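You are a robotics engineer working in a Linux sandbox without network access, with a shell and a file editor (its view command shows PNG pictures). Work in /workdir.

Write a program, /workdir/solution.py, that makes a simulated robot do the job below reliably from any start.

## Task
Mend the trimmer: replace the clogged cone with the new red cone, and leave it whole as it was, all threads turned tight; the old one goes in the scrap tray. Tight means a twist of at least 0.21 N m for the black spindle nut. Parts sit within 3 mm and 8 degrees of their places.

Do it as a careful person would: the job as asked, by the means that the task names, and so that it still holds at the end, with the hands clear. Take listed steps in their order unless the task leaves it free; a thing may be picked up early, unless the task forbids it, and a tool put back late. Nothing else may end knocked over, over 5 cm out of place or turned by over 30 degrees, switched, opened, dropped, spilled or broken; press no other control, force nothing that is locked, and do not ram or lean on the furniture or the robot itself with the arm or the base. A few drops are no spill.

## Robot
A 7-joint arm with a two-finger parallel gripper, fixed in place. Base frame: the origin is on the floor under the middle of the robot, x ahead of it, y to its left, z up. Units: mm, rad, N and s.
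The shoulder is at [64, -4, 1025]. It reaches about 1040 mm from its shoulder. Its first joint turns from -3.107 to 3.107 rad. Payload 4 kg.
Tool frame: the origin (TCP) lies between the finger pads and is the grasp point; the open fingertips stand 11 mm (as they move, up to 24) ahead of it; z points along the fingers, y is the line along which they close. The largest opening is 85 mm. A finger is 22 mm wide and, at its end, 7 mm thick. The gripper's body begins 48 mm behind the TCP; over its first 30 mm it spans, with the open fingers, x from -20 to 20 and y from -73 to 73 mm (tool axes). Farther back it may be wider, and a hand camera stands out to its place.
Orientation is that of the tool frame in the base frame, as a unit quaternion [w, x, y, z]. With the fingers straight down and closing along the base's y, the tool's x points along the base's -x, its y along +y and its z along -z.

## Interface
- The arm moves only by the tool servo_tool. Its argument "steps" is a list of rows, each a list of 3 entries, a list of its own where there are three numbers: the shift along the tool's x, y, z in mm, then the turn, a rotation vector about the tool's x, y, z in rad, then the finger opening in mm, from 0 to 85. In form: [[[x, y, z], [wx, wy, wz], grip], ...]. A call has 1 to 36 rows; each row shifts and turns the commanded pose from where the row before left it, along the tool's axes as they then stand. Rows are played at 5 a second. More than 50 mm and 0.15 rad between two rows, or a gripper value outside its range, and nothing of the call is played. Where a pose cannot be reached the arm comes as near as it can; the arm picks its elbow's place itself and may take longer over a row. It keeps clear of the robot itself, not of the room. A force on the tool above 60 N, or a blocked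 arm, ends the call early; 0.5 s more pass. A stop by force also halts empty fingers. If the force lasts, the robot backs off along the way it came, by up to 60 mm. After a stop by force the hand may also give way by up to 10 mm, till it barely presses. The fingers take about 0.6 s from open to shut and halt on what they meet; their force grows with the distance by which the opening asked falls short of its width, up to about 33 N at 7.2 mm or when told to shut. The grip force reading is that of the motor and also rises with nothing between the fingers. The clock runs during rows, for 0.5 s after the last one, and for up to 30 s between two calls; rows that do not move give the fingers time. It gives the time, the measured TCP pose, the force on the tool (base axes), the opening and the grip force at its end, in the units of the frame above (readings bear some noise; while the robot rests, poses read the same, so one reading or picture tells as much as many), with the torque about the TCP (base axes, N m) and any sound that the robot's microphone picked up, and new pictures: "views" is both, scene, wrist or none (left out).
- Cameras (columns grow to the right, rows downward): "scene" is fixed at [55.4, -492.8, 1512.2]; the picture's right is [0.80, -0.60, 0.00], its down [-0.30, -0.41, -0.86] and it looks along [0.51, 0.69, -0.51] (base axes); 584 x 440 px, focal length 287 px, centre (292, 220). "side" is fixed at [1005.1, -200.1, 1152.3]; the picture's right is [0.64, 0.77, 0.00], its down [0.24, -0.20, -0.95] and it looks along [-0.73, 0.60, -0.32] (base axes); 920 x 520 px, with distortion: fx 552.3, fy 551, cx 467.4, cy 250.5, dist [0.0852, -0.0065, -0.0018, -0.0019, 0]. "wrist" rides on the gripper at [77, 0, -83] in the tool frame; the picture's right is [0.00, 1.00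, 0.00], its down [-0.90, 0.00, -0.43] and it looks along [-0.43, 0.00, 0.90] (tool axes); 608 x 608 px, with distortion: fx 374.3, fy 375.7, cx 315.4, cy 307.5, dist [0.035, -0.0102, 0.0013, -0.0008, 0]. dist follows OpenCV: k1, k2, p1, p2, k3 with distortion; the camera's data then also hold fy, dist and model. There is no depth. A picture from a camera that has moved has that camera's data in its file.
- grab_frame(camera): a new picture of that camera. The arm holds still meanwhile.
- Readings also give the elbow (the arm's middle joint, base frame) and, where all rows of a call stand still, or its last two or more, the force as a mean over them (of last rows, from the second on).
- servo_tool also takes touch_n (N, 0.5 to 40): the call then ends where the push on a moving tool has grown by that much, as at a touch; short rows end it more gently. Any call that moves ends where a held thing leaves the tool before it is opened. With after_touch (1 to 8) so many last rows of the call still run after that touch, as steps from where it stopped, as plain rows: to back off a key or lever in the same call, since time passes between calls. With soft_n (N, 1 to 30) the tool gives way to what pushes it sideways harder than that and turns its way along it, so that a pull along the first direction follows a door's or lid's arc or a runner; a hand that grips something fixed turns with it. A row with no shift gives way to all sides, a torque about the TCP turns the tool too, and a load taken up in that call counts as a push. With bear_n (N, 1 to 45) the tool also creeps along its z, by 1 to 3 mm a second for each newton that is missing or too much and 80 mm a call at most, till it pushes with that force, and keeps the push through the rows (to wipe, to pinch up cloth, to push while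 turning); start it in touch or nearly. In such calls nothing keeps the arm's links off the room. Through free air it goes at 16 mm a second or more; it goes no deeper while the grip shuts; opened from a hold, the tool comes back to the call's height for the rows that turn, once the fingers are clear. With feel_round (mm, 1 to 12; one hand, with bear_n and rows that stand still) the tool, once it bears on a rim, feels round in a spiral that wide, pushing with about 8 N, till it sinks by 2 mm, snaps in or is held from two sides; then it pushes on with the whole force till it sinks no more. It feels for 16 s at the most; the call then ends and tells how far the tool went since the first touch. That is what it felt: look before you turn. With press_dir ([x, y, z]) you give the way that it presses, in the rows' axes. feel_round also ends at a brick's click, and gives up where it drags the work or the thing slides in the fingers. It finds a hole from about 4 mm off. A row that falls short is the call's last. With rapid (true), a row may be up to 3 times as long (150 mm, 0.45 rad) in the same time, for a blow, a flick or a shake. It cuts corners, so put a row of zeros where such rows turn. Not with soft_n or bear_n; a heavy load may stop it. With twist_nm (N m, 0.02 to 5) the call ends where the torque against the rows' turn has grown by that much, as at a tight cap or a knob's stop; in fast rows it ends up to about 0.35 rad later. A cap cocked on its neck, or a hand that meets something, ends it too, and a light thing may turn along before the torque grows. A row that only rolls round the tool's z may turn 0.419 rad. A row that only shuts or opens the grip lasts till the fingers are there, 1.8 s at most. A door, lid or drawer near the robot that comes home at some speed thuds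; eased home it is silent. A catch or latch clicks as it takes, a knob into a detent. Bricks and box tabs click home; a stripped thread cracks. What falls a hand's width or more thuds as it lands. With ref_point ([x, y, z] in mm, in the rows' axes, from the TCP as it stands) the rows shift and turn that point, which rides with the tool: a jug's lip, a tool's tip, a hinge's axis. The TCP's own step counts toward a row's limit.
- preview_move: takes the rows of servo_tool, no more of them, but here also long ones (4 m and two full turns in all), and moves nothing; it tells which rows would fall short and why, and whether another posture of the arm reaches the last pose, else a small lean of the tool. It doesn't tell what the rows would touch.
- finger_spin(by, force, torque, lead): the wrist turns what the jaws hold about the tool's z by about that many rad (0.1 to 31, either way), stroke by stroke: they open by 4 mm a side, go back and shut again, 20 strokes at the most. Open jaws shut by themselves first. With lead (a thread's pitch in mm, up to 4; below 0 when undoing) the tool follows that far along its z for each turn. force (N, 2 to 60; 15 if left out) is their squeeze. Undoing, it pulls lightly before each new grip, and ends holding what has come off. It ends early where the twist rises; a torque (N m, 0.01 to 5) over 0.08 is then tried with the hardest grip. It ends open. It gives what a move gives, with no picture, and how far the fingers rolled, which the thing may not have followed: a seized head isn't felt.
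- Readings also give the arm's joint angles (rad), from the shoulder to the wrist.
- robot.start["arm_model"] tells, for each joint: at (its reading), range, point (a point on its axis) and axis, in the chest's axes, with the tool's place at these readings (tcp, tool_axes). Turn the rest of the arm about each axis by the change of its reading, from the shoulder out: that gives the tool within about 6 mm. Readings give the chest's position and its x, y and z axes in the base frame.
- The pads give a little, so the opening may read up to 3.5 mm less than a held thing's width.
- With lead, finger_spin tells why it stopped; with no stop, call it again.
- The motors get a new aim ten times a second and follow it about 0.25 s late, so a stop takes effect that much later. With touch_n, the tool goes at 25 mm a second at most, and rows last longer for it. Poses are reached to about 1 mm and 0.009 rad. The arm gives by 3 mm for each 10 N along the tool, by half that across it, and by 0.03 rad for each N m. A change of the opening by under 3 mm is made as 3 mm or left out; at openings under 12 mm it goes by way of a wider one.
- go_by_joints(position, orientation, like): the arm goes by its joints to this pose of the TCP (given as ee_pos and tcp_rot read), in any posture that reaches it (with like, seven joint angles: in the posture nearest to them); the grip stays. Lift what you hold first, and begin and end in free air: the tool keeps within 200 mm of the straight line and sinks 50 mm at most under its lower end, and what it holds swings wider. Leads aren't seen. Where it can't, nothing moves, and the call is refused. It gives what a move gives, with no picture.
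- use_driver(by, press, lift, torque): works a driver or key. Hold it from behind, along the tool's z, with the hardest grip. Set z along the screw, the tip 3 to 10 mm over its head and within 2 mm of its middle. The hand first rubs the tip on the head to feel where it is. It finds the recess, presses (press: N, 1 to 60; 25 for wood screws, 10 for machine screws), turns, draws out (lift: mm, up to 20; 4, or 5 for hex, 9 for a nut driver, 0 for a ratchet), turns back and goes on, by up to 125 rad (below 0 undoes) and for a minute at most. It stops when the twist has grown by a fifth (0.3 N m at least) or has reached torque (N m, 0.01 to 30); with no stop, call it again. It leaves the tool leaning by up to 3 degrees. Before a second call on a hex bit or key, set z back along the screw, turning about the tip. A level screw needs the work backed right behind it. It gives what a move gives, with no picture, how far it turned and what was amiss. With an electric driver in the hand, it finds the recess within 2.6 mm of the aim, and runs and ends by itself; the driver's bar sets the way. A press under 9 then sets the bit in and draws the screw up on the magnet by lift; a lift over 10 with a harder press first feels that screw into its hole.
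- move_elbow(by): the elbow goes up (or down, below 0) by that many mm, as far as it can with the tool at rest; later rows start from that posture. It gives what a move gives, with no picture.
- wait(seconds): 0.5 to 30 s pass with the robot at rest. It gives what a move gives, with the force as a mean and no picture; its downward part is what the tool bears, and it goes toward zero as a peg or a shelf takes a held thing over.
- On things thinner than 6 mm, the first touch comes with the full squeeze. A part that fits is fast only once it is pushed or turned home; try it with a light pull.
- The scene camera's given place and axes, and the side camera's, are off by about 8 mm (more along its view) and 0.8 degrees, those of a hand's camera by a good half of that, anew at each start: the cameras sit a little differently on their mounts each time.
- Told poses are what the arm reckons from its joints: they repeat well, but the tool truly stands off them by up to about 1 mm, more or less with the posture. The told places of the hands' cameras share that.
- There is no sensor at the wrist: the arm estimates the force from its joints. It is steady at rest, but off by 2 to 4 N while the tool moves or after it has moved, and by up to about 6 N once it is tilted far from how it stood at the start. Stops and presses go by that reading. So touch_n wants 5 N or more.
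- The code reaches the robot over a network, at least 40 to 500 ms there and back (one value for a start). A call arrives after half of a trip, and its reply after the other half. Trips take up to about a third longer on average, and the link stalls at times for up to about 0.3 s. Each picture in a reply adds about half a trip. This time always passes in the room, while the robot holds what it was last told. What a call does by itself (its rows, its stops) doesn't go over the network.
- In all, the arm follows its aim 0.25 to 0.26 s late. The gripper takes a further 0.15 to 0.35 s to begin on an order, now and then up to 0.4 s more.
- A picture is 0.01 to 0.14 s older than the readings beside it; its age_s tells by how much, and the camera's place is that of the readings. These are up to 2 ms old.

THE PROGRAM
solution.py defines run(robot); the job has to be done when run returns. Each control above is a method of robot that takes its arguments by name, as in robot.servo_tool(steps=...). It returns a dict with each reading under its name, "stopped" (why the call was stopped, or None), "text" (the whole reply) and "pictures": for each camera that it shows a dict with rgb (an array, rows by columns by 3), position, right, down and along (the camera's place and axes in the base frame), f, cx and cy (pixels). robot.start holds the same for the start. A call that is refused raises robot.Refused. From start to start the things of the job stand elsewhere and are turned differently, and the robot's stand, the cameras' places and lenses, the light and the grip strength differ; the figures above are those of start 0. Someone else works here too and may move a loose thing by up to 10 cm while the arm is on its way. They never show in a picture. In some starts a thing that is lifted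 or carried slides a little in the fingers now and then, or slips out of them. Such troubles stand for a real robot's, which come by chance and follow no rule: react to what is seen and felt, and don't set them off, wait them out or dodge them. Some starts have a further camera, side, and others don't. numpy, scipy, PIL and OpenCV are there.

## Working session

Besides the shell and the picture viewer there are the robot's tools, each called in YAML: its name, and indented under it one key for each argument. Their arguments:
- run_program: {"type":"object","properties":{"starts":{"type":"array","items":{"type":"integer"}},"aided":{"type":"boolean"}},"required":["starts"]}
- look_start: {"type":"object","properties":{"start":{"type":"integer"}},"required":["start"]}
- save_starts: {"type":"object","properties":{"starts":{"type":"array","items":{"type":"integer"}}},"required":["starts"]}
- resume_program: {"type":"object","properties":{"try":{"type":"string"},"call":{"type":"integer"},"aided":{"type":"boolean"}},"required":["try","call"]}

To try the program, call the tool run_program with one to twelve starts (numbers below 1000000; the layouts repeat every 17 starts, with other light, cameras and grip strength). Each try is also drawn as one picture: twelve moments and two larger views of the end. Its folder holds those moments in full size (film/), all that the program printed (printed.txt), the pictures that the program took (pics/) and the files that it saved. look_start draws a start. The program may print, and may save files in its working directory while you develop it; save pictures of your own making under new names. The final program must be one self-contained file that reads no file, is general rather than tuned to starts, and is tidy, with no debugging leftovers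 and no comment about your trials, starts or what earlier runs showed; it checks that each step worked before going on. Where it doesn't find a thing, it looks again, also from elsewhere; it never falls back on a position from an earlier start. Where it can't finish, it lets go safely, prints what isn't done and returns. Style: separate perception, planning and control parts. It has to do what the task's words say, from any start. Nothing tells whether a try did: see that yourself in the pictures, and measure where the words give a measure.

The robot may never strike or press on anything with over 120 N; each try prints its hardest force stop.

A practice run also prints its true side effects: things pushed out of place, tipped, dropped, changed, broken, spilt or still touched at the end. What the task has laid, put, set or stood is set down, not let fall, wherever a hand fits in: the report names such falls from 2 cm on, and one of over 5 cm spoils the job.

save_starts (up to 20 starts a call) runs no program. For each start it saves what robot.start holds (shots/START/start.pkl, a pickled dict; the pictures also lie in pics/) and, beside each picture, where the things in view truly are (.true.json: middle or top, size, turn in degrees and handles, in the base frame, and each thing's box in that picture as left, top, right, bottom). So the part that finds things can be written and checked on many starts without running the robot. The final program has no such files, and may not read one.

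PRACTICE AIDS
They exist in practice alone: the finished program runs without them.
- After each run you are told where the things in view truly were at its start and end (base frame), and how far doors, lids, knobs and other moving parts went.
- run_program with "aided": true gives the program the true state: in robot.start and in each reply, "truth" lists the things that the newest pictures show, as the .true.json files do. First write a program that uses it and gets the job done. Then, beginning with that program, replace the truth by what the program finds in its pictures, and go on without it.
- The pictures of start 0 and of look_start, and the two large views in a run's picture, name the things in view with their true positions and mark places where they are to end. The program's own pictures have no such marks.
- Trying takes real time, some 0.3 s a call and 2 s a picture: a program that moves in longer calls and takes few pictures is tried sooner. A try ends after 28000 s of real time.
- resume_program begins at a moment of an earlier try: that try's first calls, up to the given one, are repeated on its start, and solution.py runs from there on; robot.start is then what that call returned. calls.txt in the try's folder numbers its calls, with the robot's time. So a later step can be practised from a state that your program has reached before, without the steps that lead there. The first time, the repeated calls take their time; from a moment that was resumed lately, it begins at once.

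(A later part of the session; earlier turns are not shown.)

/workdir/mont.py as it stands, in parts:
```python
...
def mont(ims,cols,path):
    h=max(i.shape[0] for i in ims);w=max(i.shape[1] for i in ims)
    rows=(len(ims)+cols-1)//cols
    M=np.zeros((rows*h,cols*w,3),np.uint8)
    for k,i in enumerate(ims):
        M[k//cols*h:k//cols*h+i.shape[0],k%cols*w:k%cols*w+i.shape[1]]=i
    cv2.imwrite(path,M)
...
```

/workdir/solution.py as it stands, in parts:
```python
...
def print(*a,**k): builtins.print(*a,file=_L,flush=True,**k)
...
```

```bash
cd /workdir; ls; ls runs; cat dev/a1.py
```

```text
dev
mont.py
pics
runs
shots
show.py
solution.py
start0
summ.py
002_start3
003_start3
004_start3
005_start3
006_start3
007_start3
008_start3
009_start0
009_start10
009_start11
009_start2
009_start6
009_start7
010_start18
010_start20
010_start21
010_start22
010_start25
010_start26
010_start29
010_start30
010_start31
010_start32
010_start33
import numpy as np, cv2, pickle
from scipy.spatial.transform import Rotation
def wrap(a): return (a+np.pi)%(2*np.pi)-np.pi
def upright(yaw): return Rotation.from_euler('z',yaw).as_matrix()@np.diag([-1.,1,-1])
def azim(p): return np.arctan2(p[1],p[0]-60)
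class Arm:
    def __init__(s,robot):
        s.robot=robot; s.opening=85.; s.n=0; s.take(robot.start); s.sync()
    def take(s,r,tag=''):
        s.r=r; s.pos=np.array(r['ee_pos'],float); w,x,y,z=r['tcp_rot']; s.rot=Rotation.from_quat([x,y,z,w]).as_matrix()
        extra=[l for l in r['text'].split('\n') if l.split(':')[0] not in ('time','ee_pos','tcp_rot','contact_force','torque','grip_width','finger_force','joint angles','elbow','chest position','chest axes','mean force',"joints allow a turn about the tool's z of") and not l.startswith('truth')]
        print(f"{tag:8s} t{r['time']} {r['ee_pos']} F{r['contact_force']} w{r['grip_width']}/{r['finger_force']} q7 {r['joint angles'][6]} elb {r['elbow'][2]}",' | '.join(e[:110] for e in extra))
        return r
    def sync(s): s.aim=s.pos.copy(); s.aimR=s.rot.copy()
    @property
    def yaw(s): return np.arctan2(-s.aimR[1,0],-s.aimR[0,0])
    def go(s,p,yaw=None,step=40,tag='go',**k):
        p=np.array(p,float); yaw=s.yaw if yaw is None else yaw
        q7=s.r['joint angles'][6]; daz=wrap(azim(p)-azim(s.aim))
        dy=wrap(q7+wrap(yaw-s.yaw)-daz)-q7+daz if abs(wrap(yaw-s.yaw))>0.05 else wrap(yaw-s.yaw)
        lean=Rotation.from_matrix(upright(s.yaw).T@s.aimR).as_rotvec()
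        n=int(max(1,np.ceil(np.linalg.norm(p-s.aim)/step),np.ceil(abs(dy)/0.14)))
        rows=[];R=s.aimR
        for i in range(1,n+1):
            R1=upright(s.yaw+dy*i/n)@Rotation.from_rotvec(lean*(1-i/n)).as_matrix()
            rows.append([(R.T@(p-s.aim)/n).tolist(),Rotation.from_matrix(R.T@R1).as_rotvec().tolist(),s.opening]); R=R1
        while rows:
            r=s.take(s.robot.servo_tool(steps=rows[:36],**k),tag); rows=rows[36:]
            if r['stopped']: s.sync(); return r
        if np.linalg.norm(s.pos-p)>3: s.sync()
        else:
            s.aim=p+0.4*(s.pos-p); s.aimR=R@Rotation.from_rotvec(0.4*Rotation.from_matrix(R.T@s.rot).as_rotvec()).as_matrix()
        return r
    def jaw(s,g):
        s.opening=float(g); return s.take(s.robot.servo_tool(steps=[[[0,0,0],[0,0,0],s.opening]]),'jaw')
    def feel(s):
        r=s.take(s.robot.servo_tool(steps=[[[0,0,0],[0,0,0],s.opening]]*5,bear_n=8,feel_round=4),'feel'); s.sync(); return r
    def spin(s,**k):
        r=s.take(s.robot.finger_spin(**k),'spin'); s.sync(); s.opening=0. if r['finger_force']>10 else 44.; return r
    def look(s,tag,cam='wrist'):
        r=s.robot.grab_frame(camera=cam); d=dict(r); d.update({k:s.r[k] for k in('ee_pos','tcp_rot','grip_width')})
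        pickle.dump(d,open(f'snap_{s.n:02d}_{tag}.pkl','wb')); s.n+=1
        s.T={}
        for t in r['truth']:
            if 'centre' in t or t['name'] not in s.T: s.T[t['name']]=t
        print('   LOOK',s.n-1,tag,*[f"{n.split()[-2]} {s.T[n]['centre']} t{s.T[n]['tilt']};" for n in (NUT,FL,OLD,NEW) if n in s.T], 'tray',s.T.get('scrap tray',{}).get('centre'))
        return s.T
NUT,FL,OLD,NEW='black spindle nut','steel flange','clogged cone','red cone'
H={NUT:16,FL:9,OLD:36,NEW:36}; G={NUT:26.5,FL:25,OLD:36,NEW:36}
def run(robot):
    a=Arm(robot)
    def find(name):
        T=a.look('find_'+name.split()[-2])
        for cam in ('scene','side'):
            if name not in T and cam in robot.start['pictures']: T=a.look('find',cam)
        t=T[name]; return np.array(t.get('centre',t.get('top'))),t.get('tilt',0)
    T={t['name']:t for t in robot.start['truth']}
    N=np.array(T[NUT]['centre'][:2]); ty=np.radians(T[NUT]['yaw']); ex=np.array([np.cos(ty),np.sin(ty)]); ey=np.array([-ex[1],ex[0]])
    C=np.array(T[NEW]['centre'][:2])
    def yw(p,rho): return wrap(azim(p)-np.pi+rho)
    s=np.sign(a.r['joint angles'][6])
    a.go([*(N+40*ex),1080],yw(N,s*2.2)); a.look('over')
    a.go([*(N-150*ex),1040],yw(N,s*2.2)); a.look('over')
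    for rho in (2.2,.75,-.75,-2.2):
        a.go([*N,940],yw(N,s*rho)); a.look('cal')
    a.jaw(0); a.go([*N,918],yw(N,-1.57)); a.go([*N,900],step=1,touch_n=6,tag='touch'); a.go([*N,925]); a.jaw(50)
    a.go([*N,895.5],step=10); a.look('nutpre')
    for i in range(6):
        r=a.spin(by=-12.6,force=30,lead=-1.25)
        if r['stopped']: break
    a.opening=0.; a.look('nutoff')
    cands=[N+lx*ex+ly*ey for lx in(-150,-220,-290) for ly in(0,-60,60)]
    A=[c for c in cands if np.linalg.norm(c-C)>85][0]
    B=[c for c in cands if np.linalg.norm(c-C)>85 and np.linalg.norm(c-A)>65][0]
    def away(p):
        d=N-p; rho=wrap(np.arctan2(d[1],d[0])-azim(p)+np.pi); return yw(p,np.clip(rho,-2.3,2.3))
    def held(name):
        return a.r['finger_force']>10 and a.r['grip_width']>15
    def setdown(name,P,z):
        a.go([*N,895+G[name]],step=8); a.look('held')
        a.go([*P,895+G[name]],away(P)); a.look('held')
        if not held(name): print('LOST',name); a.look('lost','scene'); a.jaw(85); a.go([*a.aim[:2],1000]); a.look('lost'); raise SystemExit
        if name==OLD: P=find('scrap tray')[0][:2]; a.go([*P,895+G[name]])
        a.go([*P,z+G[name]+15]); a.look('low'); a.go([*P,z+G[name]-5],step=2,touch_n=6,tag='touch'); a.jaw(48); a.go([*P,850]); a.look('set'); a.go([*P,940])
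    def lift(name,z):
        a.go([*N,940],yw(N,1.57)); a.look('stack'); a.go([*N,z+G[name]],step=15); a.look('pre'); a.jaw(0); a.look('grip')
    def fetch(name,P):
        a.jaw(85); a.go([*P,940],away(P))
        P=find(name)[0][:2]; a.go([*P,830],away(P)); c,t=find(name); P=c[:2]; a.jaw(48); a.go([*P,740+H[name]+35]); c,t=find(name)
        if np.linalg.norm(c[:2]-P)>3: print('MOVED LATE')
        P=c[:2]; a.go([*P,740+H[name]+35]); a.go([*P,740+G[name]],step=10); a.look('pre'); a.jaw(0); a.look('grip')
        a.go([*P,895+G[name]]); a.look('held'); a.go([*N,895+G[name]],yw(N,1.57)); a.go([*N,888+G[name]]); a.look('held')
        if not held(name): print('LOST',name); a.look('lost','scene'); a.jaw(85); a.go([*a.aim[:2],1000]); a.look('lost'); raise SystemExit
    def seat(name,z):
        a.go([*N,z+G[name]-4],step=2,touch_n=6,tag='touch')
        if a.pos[2]>z+G[name]+2.5: a.feel()
        a.look('in')
    try:
        setdown(NUT,A,740)
        lift(FL,860); setdown(FL,B,740)
        lift(OLD,824); setdown(OLD,N+190*ex-15*ey,744)
        a.go([*N,940],yw(N,1.57)); a.look('stack')
        fetch(NEW,C); seat(NEW,824); a.jaw(48); a.go([*N,940]); a.look('stack')
        fetch(FL,B); seat(FL,860); a.jaw(48); a.go([*N,940]); a.look('stack')
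        fetch(NUT,A); seat(NUT,876)
        for i in range(6):
            r=a.spin(by=12.6,force=30,lead=1.25,torque=0.35)
            if r['stopped']: break
        a.look('tight'); a.go([*N,940]); a.look('stack')
    except SystemExit: pass
```

```bash
cd /workdir; cat show.py mont.py summ.py; ls runs/010_start22; cat shots/0/pics/000_wrist.json; cat shots/0/pics/*wrist.true.json | head -80
```

```text
import sys,glob,pickle,cv2,numpy as np,os
from mont import mont
# show.py run cols scale crop idx...
run,cols,scale,crop=sys.argv[1],int(sys.argv[2]),float(sys.argv[3]),sys.argv[4]
ims=[]
for i in sys.argv[5:]:
    f=glob.glob(f'runs/{run}*/snap_{int(i):02d}_*.pkl')[0]
    d=pickle.load(open(f,'rb'))
    im=list(d['pictures'].values())[0]['rgb'][...,::-1]
    if crop!='-':
        a=[int(v) for v in crop.split(',')]; im=im[a[1]:a[3],a[0]:a[2]]
    im=cv2.resize(im,None,fx=scale,fy=scale,interpolation=cv2.INTER_CUBIC)
    cv2.putText(im,os.path.basename(f)[5:-4],(5,20),0,0.6,(0,255,255),2); ims.append(im)
mont(ims,cols,'/tmp/a.png')
import cv2,numpy as np,pickle
def mont(ims,cols,path):
    h=max(i.shape[0] for i in ims);w=max(i.shape[1] for i in ims)
    rows=(len(ims)+cols-1)//cols
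    M=np.zeros((rows*h,cols*w,3),np.uint8)
    for k,i in enumerate(ims):
        M[k//cols*h:k//cols*h+i.shape[0],k%cols*w:k%cols*w+i.shape[1]]=i
    cv2.imwrite(path,M)
if __name__=='__main__':
    for cam,cols in(('wrist',3),('side',2),('scene',3)):
        ims=[]
        for s in range(17):
            d=pickle.load(open(f'shots/{s}/start.pkl','rb'))
            im=d['pictures'][cam]['rgb'][...,::-1].copy()
            cv2.putText(im,str(s),(5,25),0,1,(0,255,255),2)
            ims.append(im)
        mont(ims[:9],cols,f'/tmp/{cam}_a.png');mont(ims[9:],cols,f'/tmp/{cam}_b.png')
import pickle,json,glob,sys,os
for s in sorted(int(x) for x in os.listdir('shots')):
    d=pickle.load(open(f'shots/{s}/start.pkl','rb'))
    print('==',s,d['ee_pos'],d['tcp_rot'],list(d['pictures']),d['arm_model']['point'][1],d['chest position'], d['joint angles'])
    T={}
    for f in glob.glob(f'shots/{s}/pics/*.true.json'):
        for t in json.load(open(f))['things']:
            T.setdefault(t['name'],dict(t,seen=[]))
            if 'box' in t: T[t['name']]['seen'].append(f.split('_')[-1][:-10])
    for t in T.values():
        t.pop('box',None); print('   ',*t.values())
calls.txt
film
film.png
log.txt
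pics
printed.txt
snap_00_over.pkl
snap_01_over.pkl
snap_02_cal.pkl
snap_03_cal.pkl
snap_04_cal.pkl
snap_05_cal.pkl
snap_06_nutpre.pkl
snap_07_nutoff.pkl
snap_08_held.pkl
snap_09_held.pkl
snap_10_low.pkl
snap_11_set.pkl
snap_12_stack.pkl
snap_13_pre.pkl
snap_14_grip.pkl
snap_15_held.pkl
snap_16_held.pkl
snap_17_low.pkl
snap_18_set.pkl
snap_19_stack.pkl
snap_20_pre.pkl
snap_21_grip.pkl
snap_22_held.pkl
snap_23_held.pkl
snap_24_lost.pkl
snap_25_lost.pkl
solution.py
{"position": [204.6, 249.6, 1237.9], "right": [0.0006, 1.0, 0.0015], "down": [0.9029, -0.0012, 0.43], "along": [0.43, 0.0011, -0.9029], "f": 374.3, "cx": 315.4, "cy": 307.5, "fy": 375.7, "dist": [0.035, -0.0102, 0.0013, -0.0008, 0], "model": "radial", "age_s": 0.038}{"time_s": 0.0, "things": [{"name": "red cone", "centre": [409.0, 604.0, 758.0], "size": [28.0, 28.0, 36.0], "yaw": -16.0, "tilt": 0, "foot_top_z": [740.0, 776.0], "box": [550, 279, 584, 306]}, {"name": "steel flange", "centre": [505.0, 364.0, 864.0], "size": [25.0, 25.0, 9.0], "yaw": -45.0, "tilt": 0, "foot_top_z": [860.0, 869.0], "box": [394, 388, 413, 397]}, {"name": "black spindle nut", "centre": [505.0, 364.0, 877.0], "size": [30.0, 30.0, 16.0], "yaw": -45.0, "tilt": 0, "foot_top_z": [869.0, 885.0], "box": [393, 391, 421, 419]}, {"name": "clogged cone", "centre": [505.0, 364.0, 842.0], "size": [28.0, 28.0, 36.0], "yaw": -45.0, "tilt": 0, "foot_top_z": [824.0, 860.0], "box": [387, 370, 411, 394]}, {"name": "scrap tray", "top": [629.0, 219.0, 744.0], "size": [104.0, 84.0], "yaw": -45.0}]}
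```

```bash
cd /workdir; python show.py 010_start21 4 0.66 - 0 1 2 3 12 19 27 28 29 30 37 46
```

```text
(no output)
```

View /tmp/a.png

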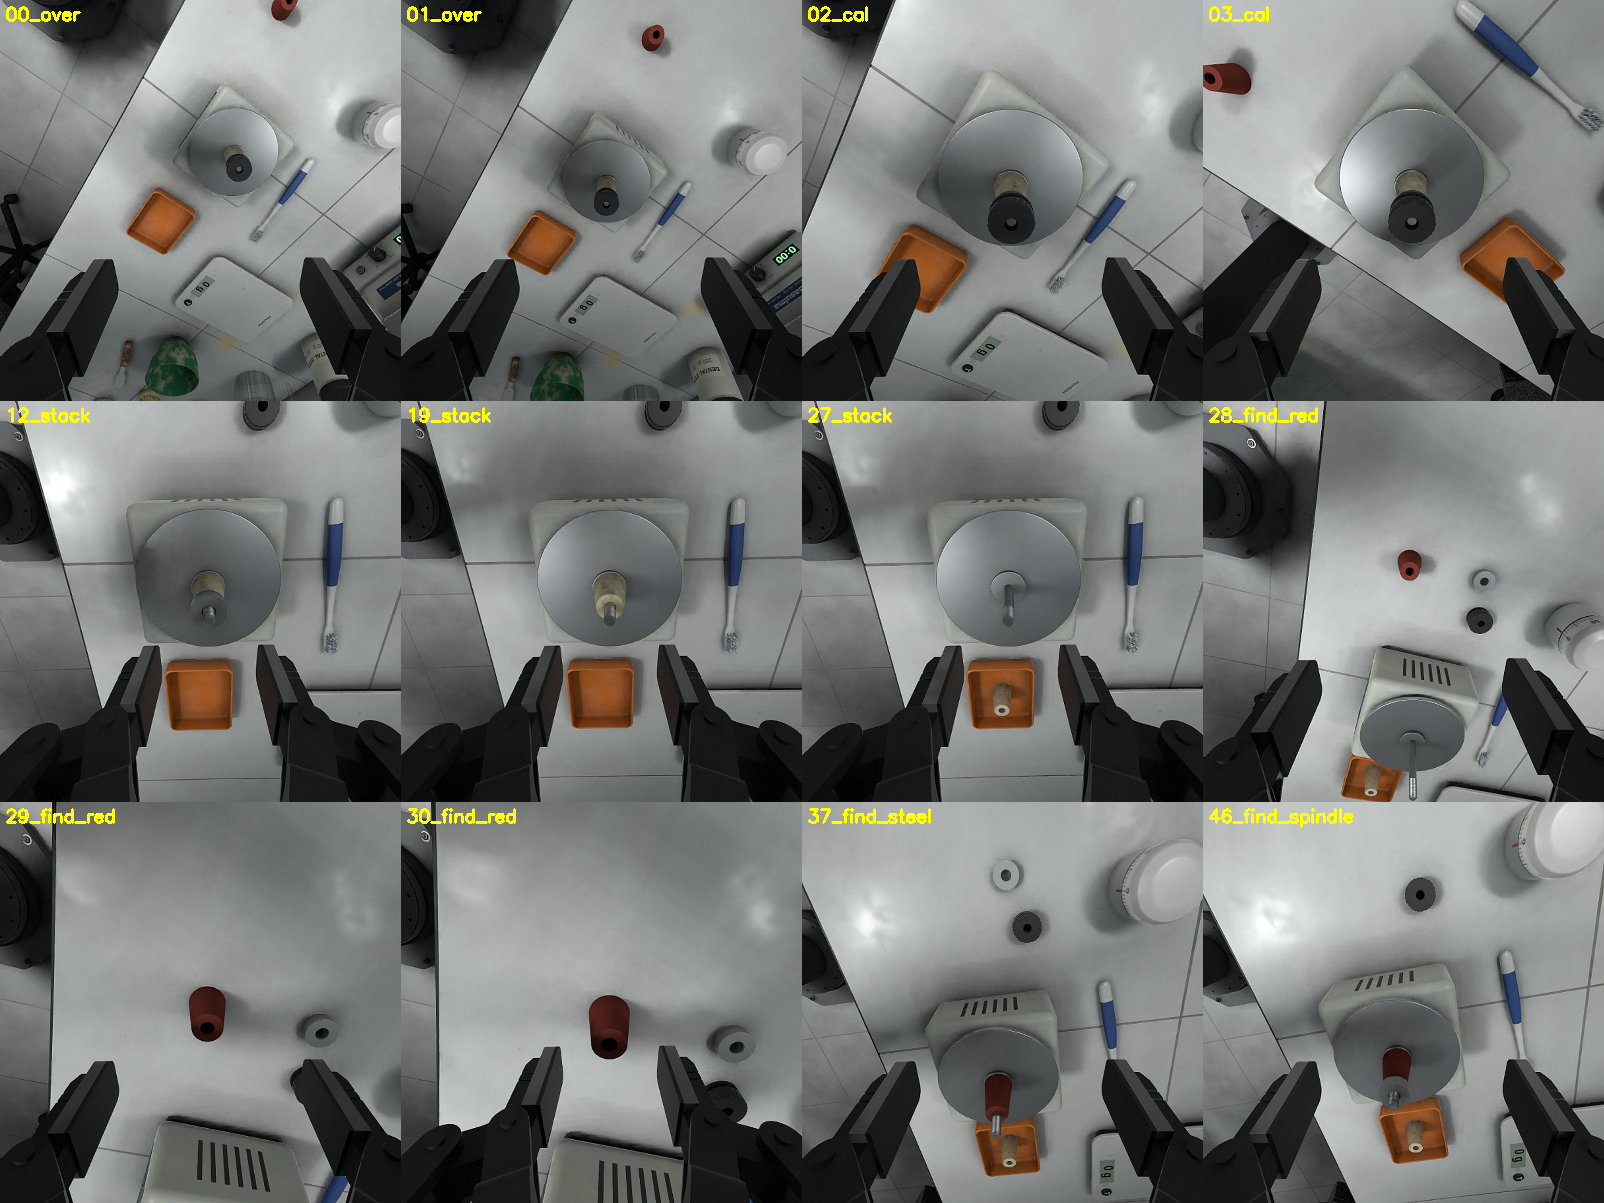

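```bash
cd /workdir; cat > ds.py <<'EOF'
import glob,pickle,numpy as np
RUNS=sorted(glob.glob('/workdir/runs/009_*'))+sorted(glob.glob('/workdir/runs/010_*'))
def snap(run,i):
    f=glob.glob(f'{run}/snap_{i:02d}_*.pkl')
    if not f: return None
    d=pickle.load(open(f[0],'rb')); d['tag']=f[0].split('/')[-1][8:-4]
    d['T']={}
    for t in d['truth']:
        if 'centre' in t or t['name'] not in d['T']: d['T'][t['name']]=t
    return d
EOF
python -c "
from ds import *; from mont import mont; import cv2
ims=[]
for r in RUNS:
    im=snap(r,0)['pictures']['wrist']['rgb'][...,::-1]; im=cv2.resize(im,None,fx=.5,fy=.5,interpolation=cv2.INTER_AREA); cv2.putText(im,r.split('start')[-1],(5,20),0,.7,(0,255,255),2); ims.append(im)
mont(ims,6,'/tmp/a.png')
ims=[]
for s in range(17):
    d=pickle.load(open(f'shots/{s}/start.pkl','rb')); im=d['pictures']['scene']['rgb'][...,::-1]; im=cv2.resize(im,(438,330),interpolation=cv2.INTER_AREA); cv2.putText(im,str(s),(5,20),0,.7,(0,255,255),2); ims.append(im)
mont(ims,4,'/tmp/b.png')
"
```

```text
(no output)
```

View /tmp/a.png

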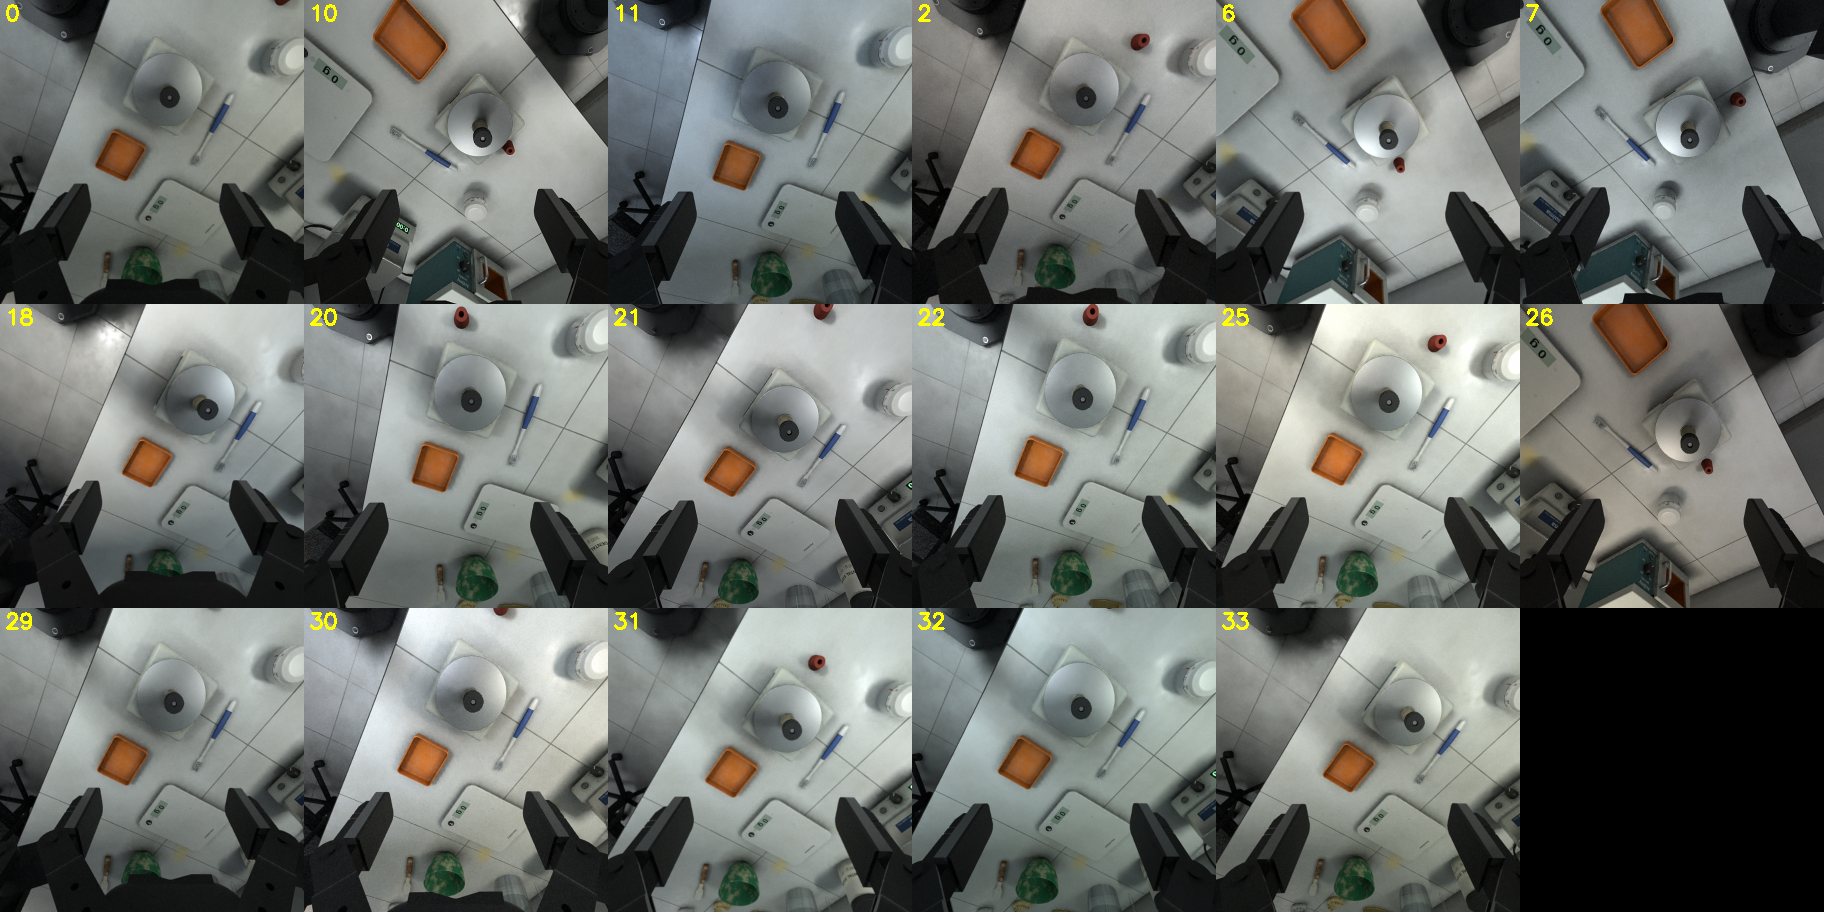

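View /tmp/b.png

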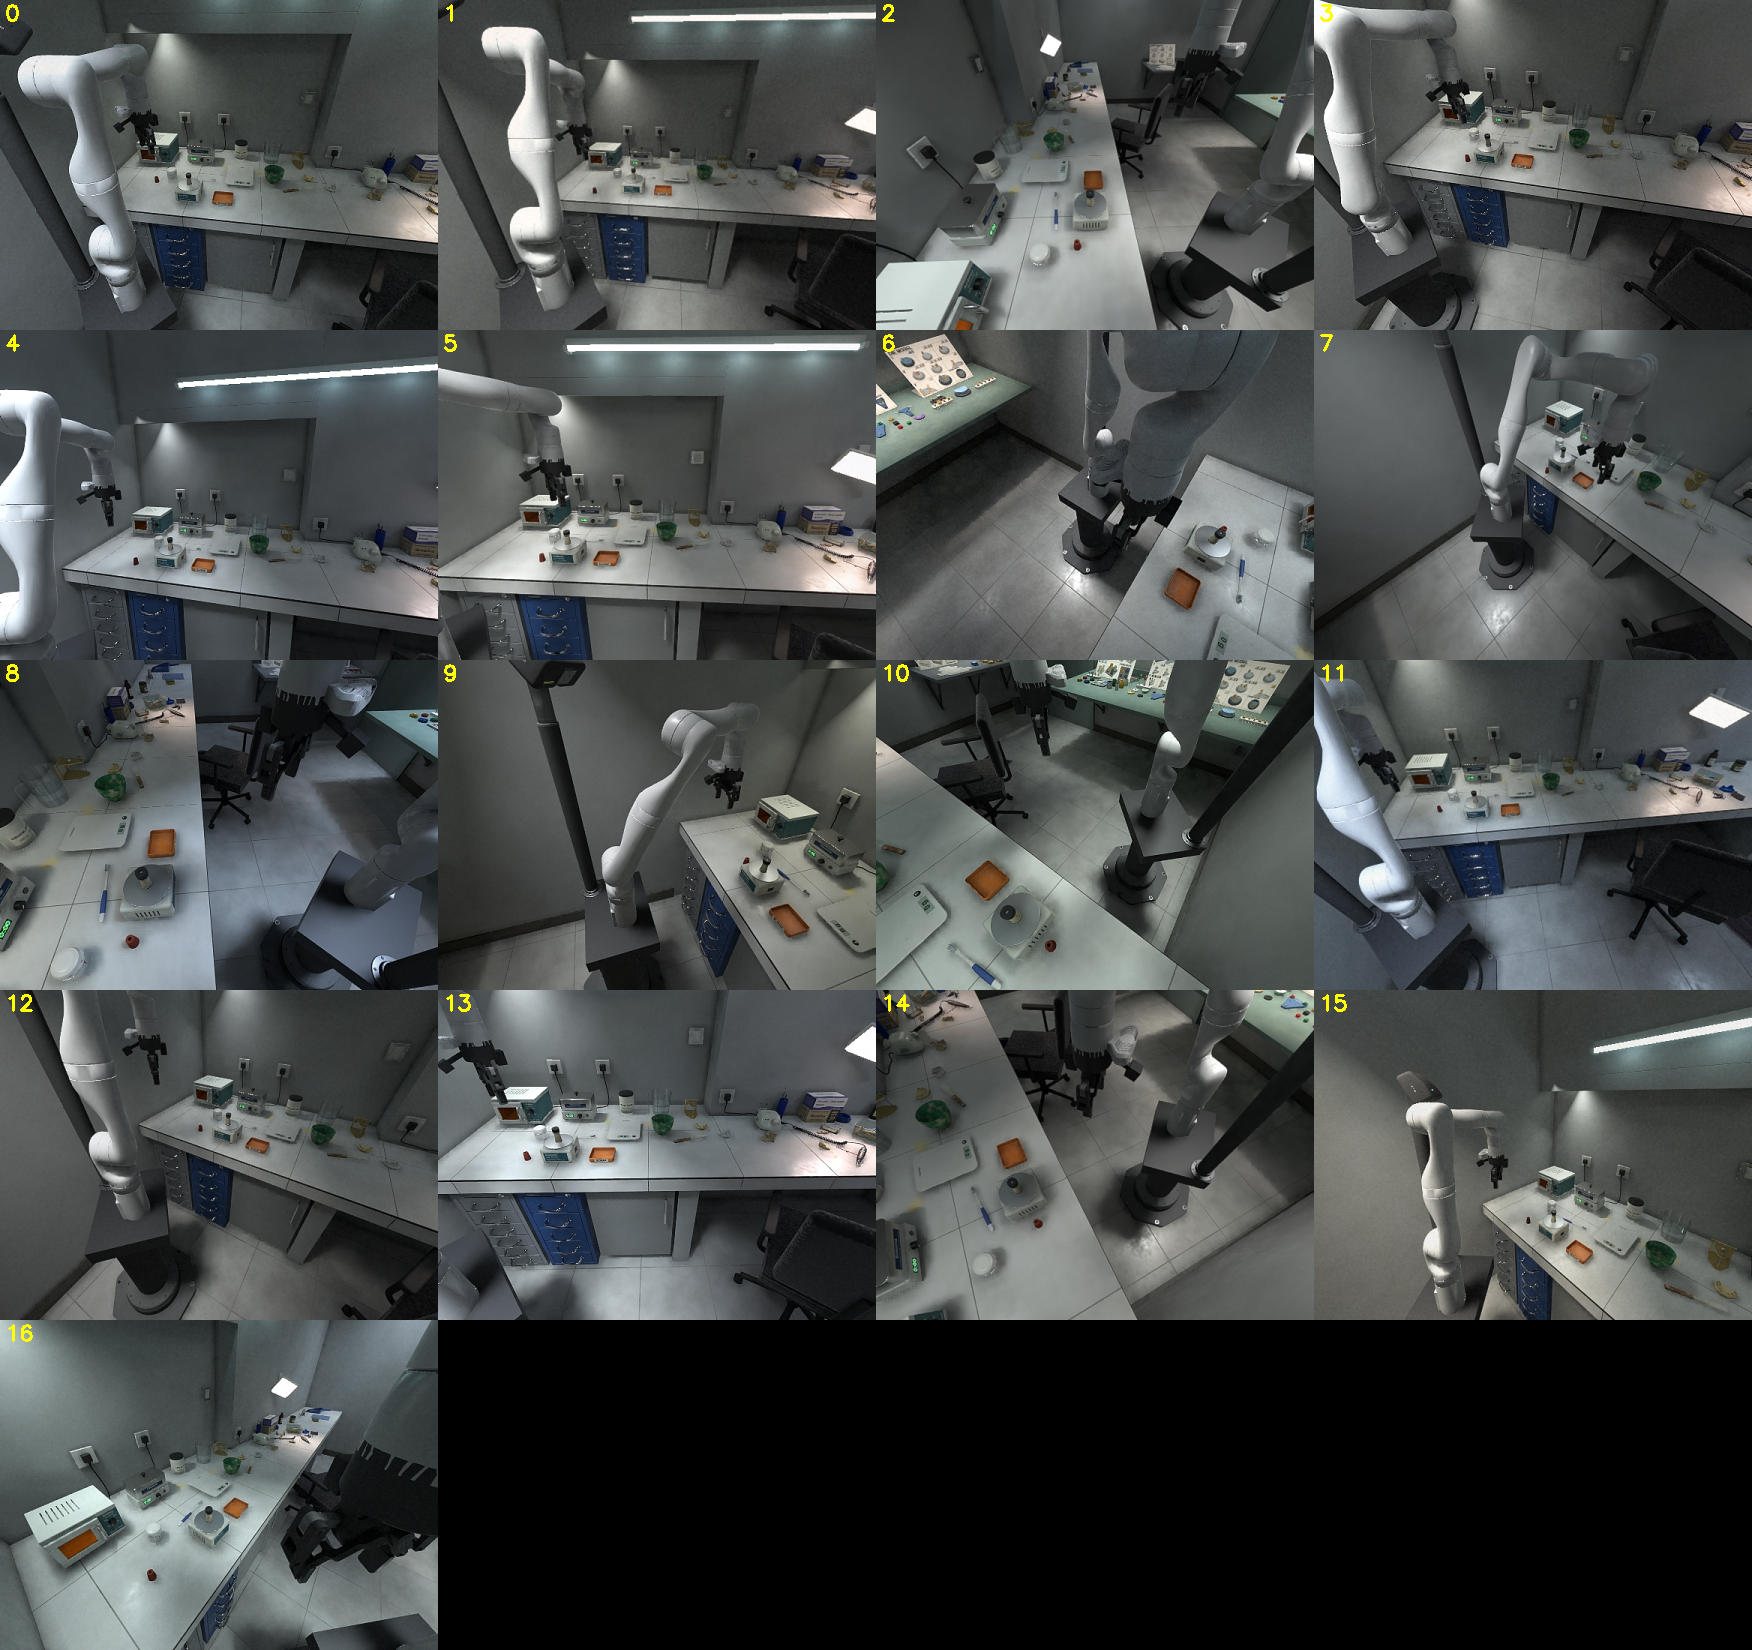

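```bash
cd /workdir; mkdir -p dev; cat > dev/p0.py <<'EOF'
import numpy as np, cv2
from scipy.spatial.transform import Rotation
from scipy.optimize import least_squares
from scipy.ndimage import map_coordinates, gaussian_filter1d

class View:
    def __init__(self, picture, mount=np.zeros(6)):
        self.picture = picture
        self.rgb = picture["rgb"].astype(np.float32)
        told = np.column_stack([picture[k] for k in ("right", "down", "along")])
        told = Rotation.from_matrix(told).as_matrix()
        self.origin = np.array(picture["position"], float) + told @ mount[3:]
        self.axes = told @ Rotation.from_rotvec(mount[:3]).as_matrix()
        self.focal = np.array([picture["f"], picture.get("fy") or picture["f"]])
        self.centre = np.array([picture["cx"], picture["cy"]])
        dist = picture.get("dist")
        self.dist = np.zeros(5) if dist is None else np.array(dist, float)
    def project(self, points):
        local = (np.asarray(points, float) - self.origin) @ self.axes
        depth = np.maximum(local[..., 2], 1e-3)
        x, y = np.clip(local[..., 0] / depth,-1.6,1.6), np.clip(local[..., 1] / depth,-1.6,1.6)
        k1, k2, p1, p2, k3 = self.dist
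        r2 = x * x + y * y
        gain = 1 + r2 * (k1 + r2 * (k2 + r2 * k3))
        u = x * gain + 2 * p1 * x * y + p2 * (r2 + 2 * x * x)
        v = y * gain + p1 * (r2 + 2 * y * y) + 2 * p2 * x * y
        return np.stack([u, v], -1) * self.focal + self.centre
    def on_plane(self, pixels, z):
        flat = ((np.asarray(pixels, float) - self.centre) / self.focal).reshape(-1, 1, 2)
        flat = cv2.undistortPoints(flat, np.eye(3), self.dist).reshape(-1, 2)
        rays = np.column_stack([flat, np.ones(len(flat))]) @ self.axes.T
        return self.origin[:2] + rays[:, :2] * ((z - self.origin[2]) / np.minimum(rays[:, 2:], -1e-3))
    def sample(self, points, image=None):
        px = self.project(points).astype(np.float32)
        return cv2.remap(self.rgb if image is None else image, px[..., 0], px[..., 1], cv2.INTER_LINEAR, borderMode=cv2.BORDER_REPLICATE)
def grid(centre, z, half, cell):
    steps = np.arange(-half, half + cell / 2, cell)
    x, y = np.meshgrid(centre[0] + steps, centre[1] + steps)
    return np.dstack([x, y, np.full_like(x, z)])
def rim_points(view, centre, z, radius, reach=2.5, n=90):
    angles = np.arange(n) * 2 * np.pi / n
    radii = radius + np.arange(-reach, reach + .01, .1)
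    out = np.column_stack([np.cos(angles), np.sin(angles)])
    xy = np.asarray(centre)[:2] + out[:, None] * radii[None, :, None]
    pts = np.dstack([xy, np.full(xy.shape[:2], z)])
    prof = np.log(view.sample(pts) + 12)
    slope = np.linalg.norm(gaussian_filter1d(prof, 2.5, axis=1, order=1), axis=2)
    best = slope.argmax(1)
    keep = (best > 1) & (best < len(radii) - 2)
    return view.project(pts[np.arange(n), best])[keep]
EOF
cat > dev/t1.py <<'EOF'
import sys; sys.path[:0]=['/workdir','/workdir/dev']
from ds import *; from p0 import *
NUT='black spindle nut'
def ring_score(view, centre, z, rings, half, cell):
    pad=max(rings)+3*cell
    g=grid(centre,z,half+pad,cell)
    im=cv2.GaussianBlur(np.log(view.sample(g).mean(2)+12),(0,0),1.0)
    gx,gy=cv2.Sobel(im,cv2.CV_32F,1,0)/8,cv2.Sobel(im,cv2.CV_32F,0,1)/8
    e=gx*gx+gy*gy+0.012**2
    c,s=(gx*gx-gy*gy)/e,2*gx*gy/e
    k=int(pad/cell); y,x=np.mgrid[-k:k+1,-k:k+1]*cell; r=np.hypot(x,y); a=np.arctan2(y,x)
    w=sum((lambda q:q/q.sum())(np.exp(-.5*((r-R)/(.7*cell))**2)) for R in rings)/len(rings)
    S=cv2.filter2D(c,-1,(w*np.cos(2*a)).astype('f'))+cv2.filter2D(s,-1,(w*np.sin(2*a)).astype('f'))
    S=S[k:-k,k:-k]; i=np.unravel_index(S.argmax(),S.shape)
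    return g[k:-k,k:-k][i][:2],S.max()
if __name__=='__main__':
  for run in RUNS:
    S=[snap(run,i) for i in (0,1,2,3,4,5)]; N=np.array(S[0]['T'][NUT]['centre'][:2])
    obs=[];sc=[]
    for s in S:
        v=View(s['pictures']['wrist'])
        for k,(z,r,cell) in enumerate(((821,60,1.5),(885,15,.6))):
            c,score=ring_score(v,N,z,[r],15,cell); sc.append(score)
            obs.append((s['pictures']['wrist'],k,rim_points(v,c,z,r,reach=3 if k==0 else 2)))
    def res(p,obs):
        out=[]
        for pic,k,px in obs:
            v=View(pic,np.r_[p[:3]/100,p[3:6]]); q=v.on_plane(px,(p[8],885)[k])
            out.append((np.linalg.norm(q-p[6:8],axis=1)-p[9+k])*374/(v.origin[2]-(p[8],885)[k]))
        return np.r_[np.concatenate(out),p[:3]/.5*.5,p[3:6]/4*.5]
    for o in (obs,obs[4:]):
        f=least_squares(res,np.r_[np.zeros(6),N,821,60,15],args=(o,),loss='cauchy',f_scale=.5)
        print(run[-7:],np.round(f.x[:6],2),np.round(f.x[6:8]-N,2),np.round(f.x[8:],2),'med',np.round(np.median(abs(f.fun)),2),np.round(min(sc[::2]),2),np.round(min(sc[1::2]),2))
EOF
python dev/t1.py
```

```text
_start0 [ 0.87  0.25  0.03  1.33  3.92 -6.05] [ 1.29 -0.89] [821.69  61.34  14.76] med 0.58 0.54 0.72
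_start0 [ 2.21  0.11 -0.15  1.52  6.43  1.39] [ 1.26 -0.79] [822.31  59.04  14.16] med 0.53 0.54 0.72
start10 [ 0.34 -0.77  0.68 -1.75  0.55  1.26] [-1.41 -0.99] [820.29  61.23  14.29] med 0.35 0.52 0.76
start10 [ -0.41  -0.29  -0.19  -3.26  -3.79 -44.92] [-1.57 -1.08] [803.16  78.83  18.57] med 0.39 0.52 0.76
start11 [-0.33  1.06 -0.04 -1.55 -1.6   4.86] [ 0.72 -1.56] [821.43  61.11  14.44] med 0.67 0.48 0.79
start11 [ -2.14 -18.64  39.84  33.84   1.83   1.87] [ 0.47 -2.02] [821.13  63.08  15.09] med 0.7 0.48 0.79
_start2 [-1.32 -0.43 -0.65 -0.68 -2.43 -8.08] [ 1.24 -0.56] [822.1   61.51  15.03] med 0.75 0.68 0.72
_start2 [ 6.500e-01 -1.000e+00 -1.100e-01  4.000e-01 -1.375e+01 -2.924e+02] [1.98 0.21] [703.82 169.12  40.63] med 0.51 0.68 0.72
_start6 [ 0.4   0.31  0.24 -0.88  0.23  6.62] [1.58 0.39] [819.65  61.45  14.32] med 0.58 0.41 0.55
_start6 [-1.89  0.34  0.13 -0.91 -2.77 12.82] [1.6  0.41] [826.2   58.    13.88] med 0.55 0.41 0.55
_start7 [ 0.04 -0.53  0.92  2.5   2.03 -2.26] [ 1.15 -0.69] [821.36  61.45  14.88] med 0.48 0.42 0.46
_start7 [  0.8   -0.    -0.14   1.94   1.75 -40.65] [ 1.41 -0.69] [804.    76.68  18.45] med 0.43 0.42 0.46
start18 [-0.72 -1.02  0.39 -3.6   8.91 -7.56] [ 0.34 -2.47] [820.49  61.91  14.94] med 0.58 0.68 0.69
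start18 [ 1.29 -1.38 -0.06 -2.76 12.4   1.18] [ 0.28 -2.4 ] [819.84  59.59  14.2 ] med 0.61 0.68 0.69
start20 [ 0.38 -1.06  0.69  3.15 -3.89  5.63] [1.34 0.15] [821.03  60.95  14.48] med 0.76 0.44 0.77
start20 [ -5.28  -1.24  -0.07   3.39 -13.24   2.01] [1.32 0.21] [837.15  55.13  15.27] med 1.07 0.44 0.77
start21 [ 0.14 -0.14  0.83  0.26 -3.22  3.82] [-0.1  -0.49] [820.06  61.25  14.35] med 0.55 0.4 0.77
start21 [ 0.54  0.42  0.2  -0.47  1.47 49.21] [-0.12 -0.76] [839.6   43.04  10.42] med 0.6 0.4 0.77
start22 [-0.2   0.69 -0.44 -3.65 -1.21  1.66] [0.36 0.94] [820.1   61.73  14.46] med 0.42 0.56 0.77
start22 [ -1.17   0.13   0.19  -3.72  -7.89 -62.28] [0.6  0.81] [795.84  86.38  20.41] med 0.4 0.56 0.77
start25 [ 0.05  0.3   0.08 -1.85 -1.89  1.72] [-0.05  0.98] [821.74  60.94  14.73] med 0.46 0.46 0.78
start25 [ 1.600e+00 -1.100e-01  2.000e-02 -1.430e+00 -7.900e-01 -2.324e+01] [-0.16  0.85] [808.2   71.37  17.04] med 0.49 0.46 0.78
start26 [-0.09  0.53  0.25  1.44 -2.47  4.93] [1.8  0.55] [820.33  61.23  14.36] med 0.57 0.38 0.52
start26 [ -0.38   0.78   0.24   1.46  -6.94 -45.42] [1.9  0.24] [799.58  81.03  19.12] med 0.64 0.38 0.52
start29 [ -1.22   0.31   0.09  -4.67   2.84 -14.71] [ 1.43 -0.49] [821.88  62.55  15.45] med 1.08 0.59 0.65
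start29 [  30.77   -1.47    0.     -2.82   93.16 -122.14] [ 1.29 -0.76] [-9.94127753e+06  2.70784902e+06  2.61600000e+01] med 0.69 0.59 0.65
start30 [-1.62  0.49  0.65  1.9   0.55 -5.98] [ 0.28 -0.85] [822.1   61.8   15.04] med 0.6 0.64 0.68
start30 [ 0.34 -0.02  1.72  2.7   4.1  -2.57] [ 0.32 -0.82] [819.69  61.32  14.76] med 0.52 0.64 0.68
start31 [ 0.16  0.07 -0.73  0.84  1.54  7.8 ] [-0.75 -1.11] [821.01  60.79  14.28] med 0.56 0.36 0.76
start31 [ 2.37 -0.04 -0.02  1.03  5.07 -0.6 ] [-0.67 -1.08] [813.36  65.22  15.39] med 0.63 0.36 0.76
start32 [ 0.58 -0.05  0.45  5.74 -2.04  2.37] [-0.67 -1.51] [821.68  60.99  14.73] med 0.5 0.45 0.77
start32 [  0.71   0.23  -0.13   6.52  -5.1  -41.7 ] [-0.72 -1.66] [803.19  78.43  18.87] med 0.65 0.45 0.77
start33 [-0.14  0.04  0.51 -2.87 -3.28  3.38] [ 0.87 -0.54] [820.33  61.37  14.43] med 0.47 0.43 0.73
start33 [-0.24  0.23  0.08 -3.25 -3.63  1.17] [ 0.89 -0.55] [819.65  62.15  14.63] med 0.62 0.43 0.73
```

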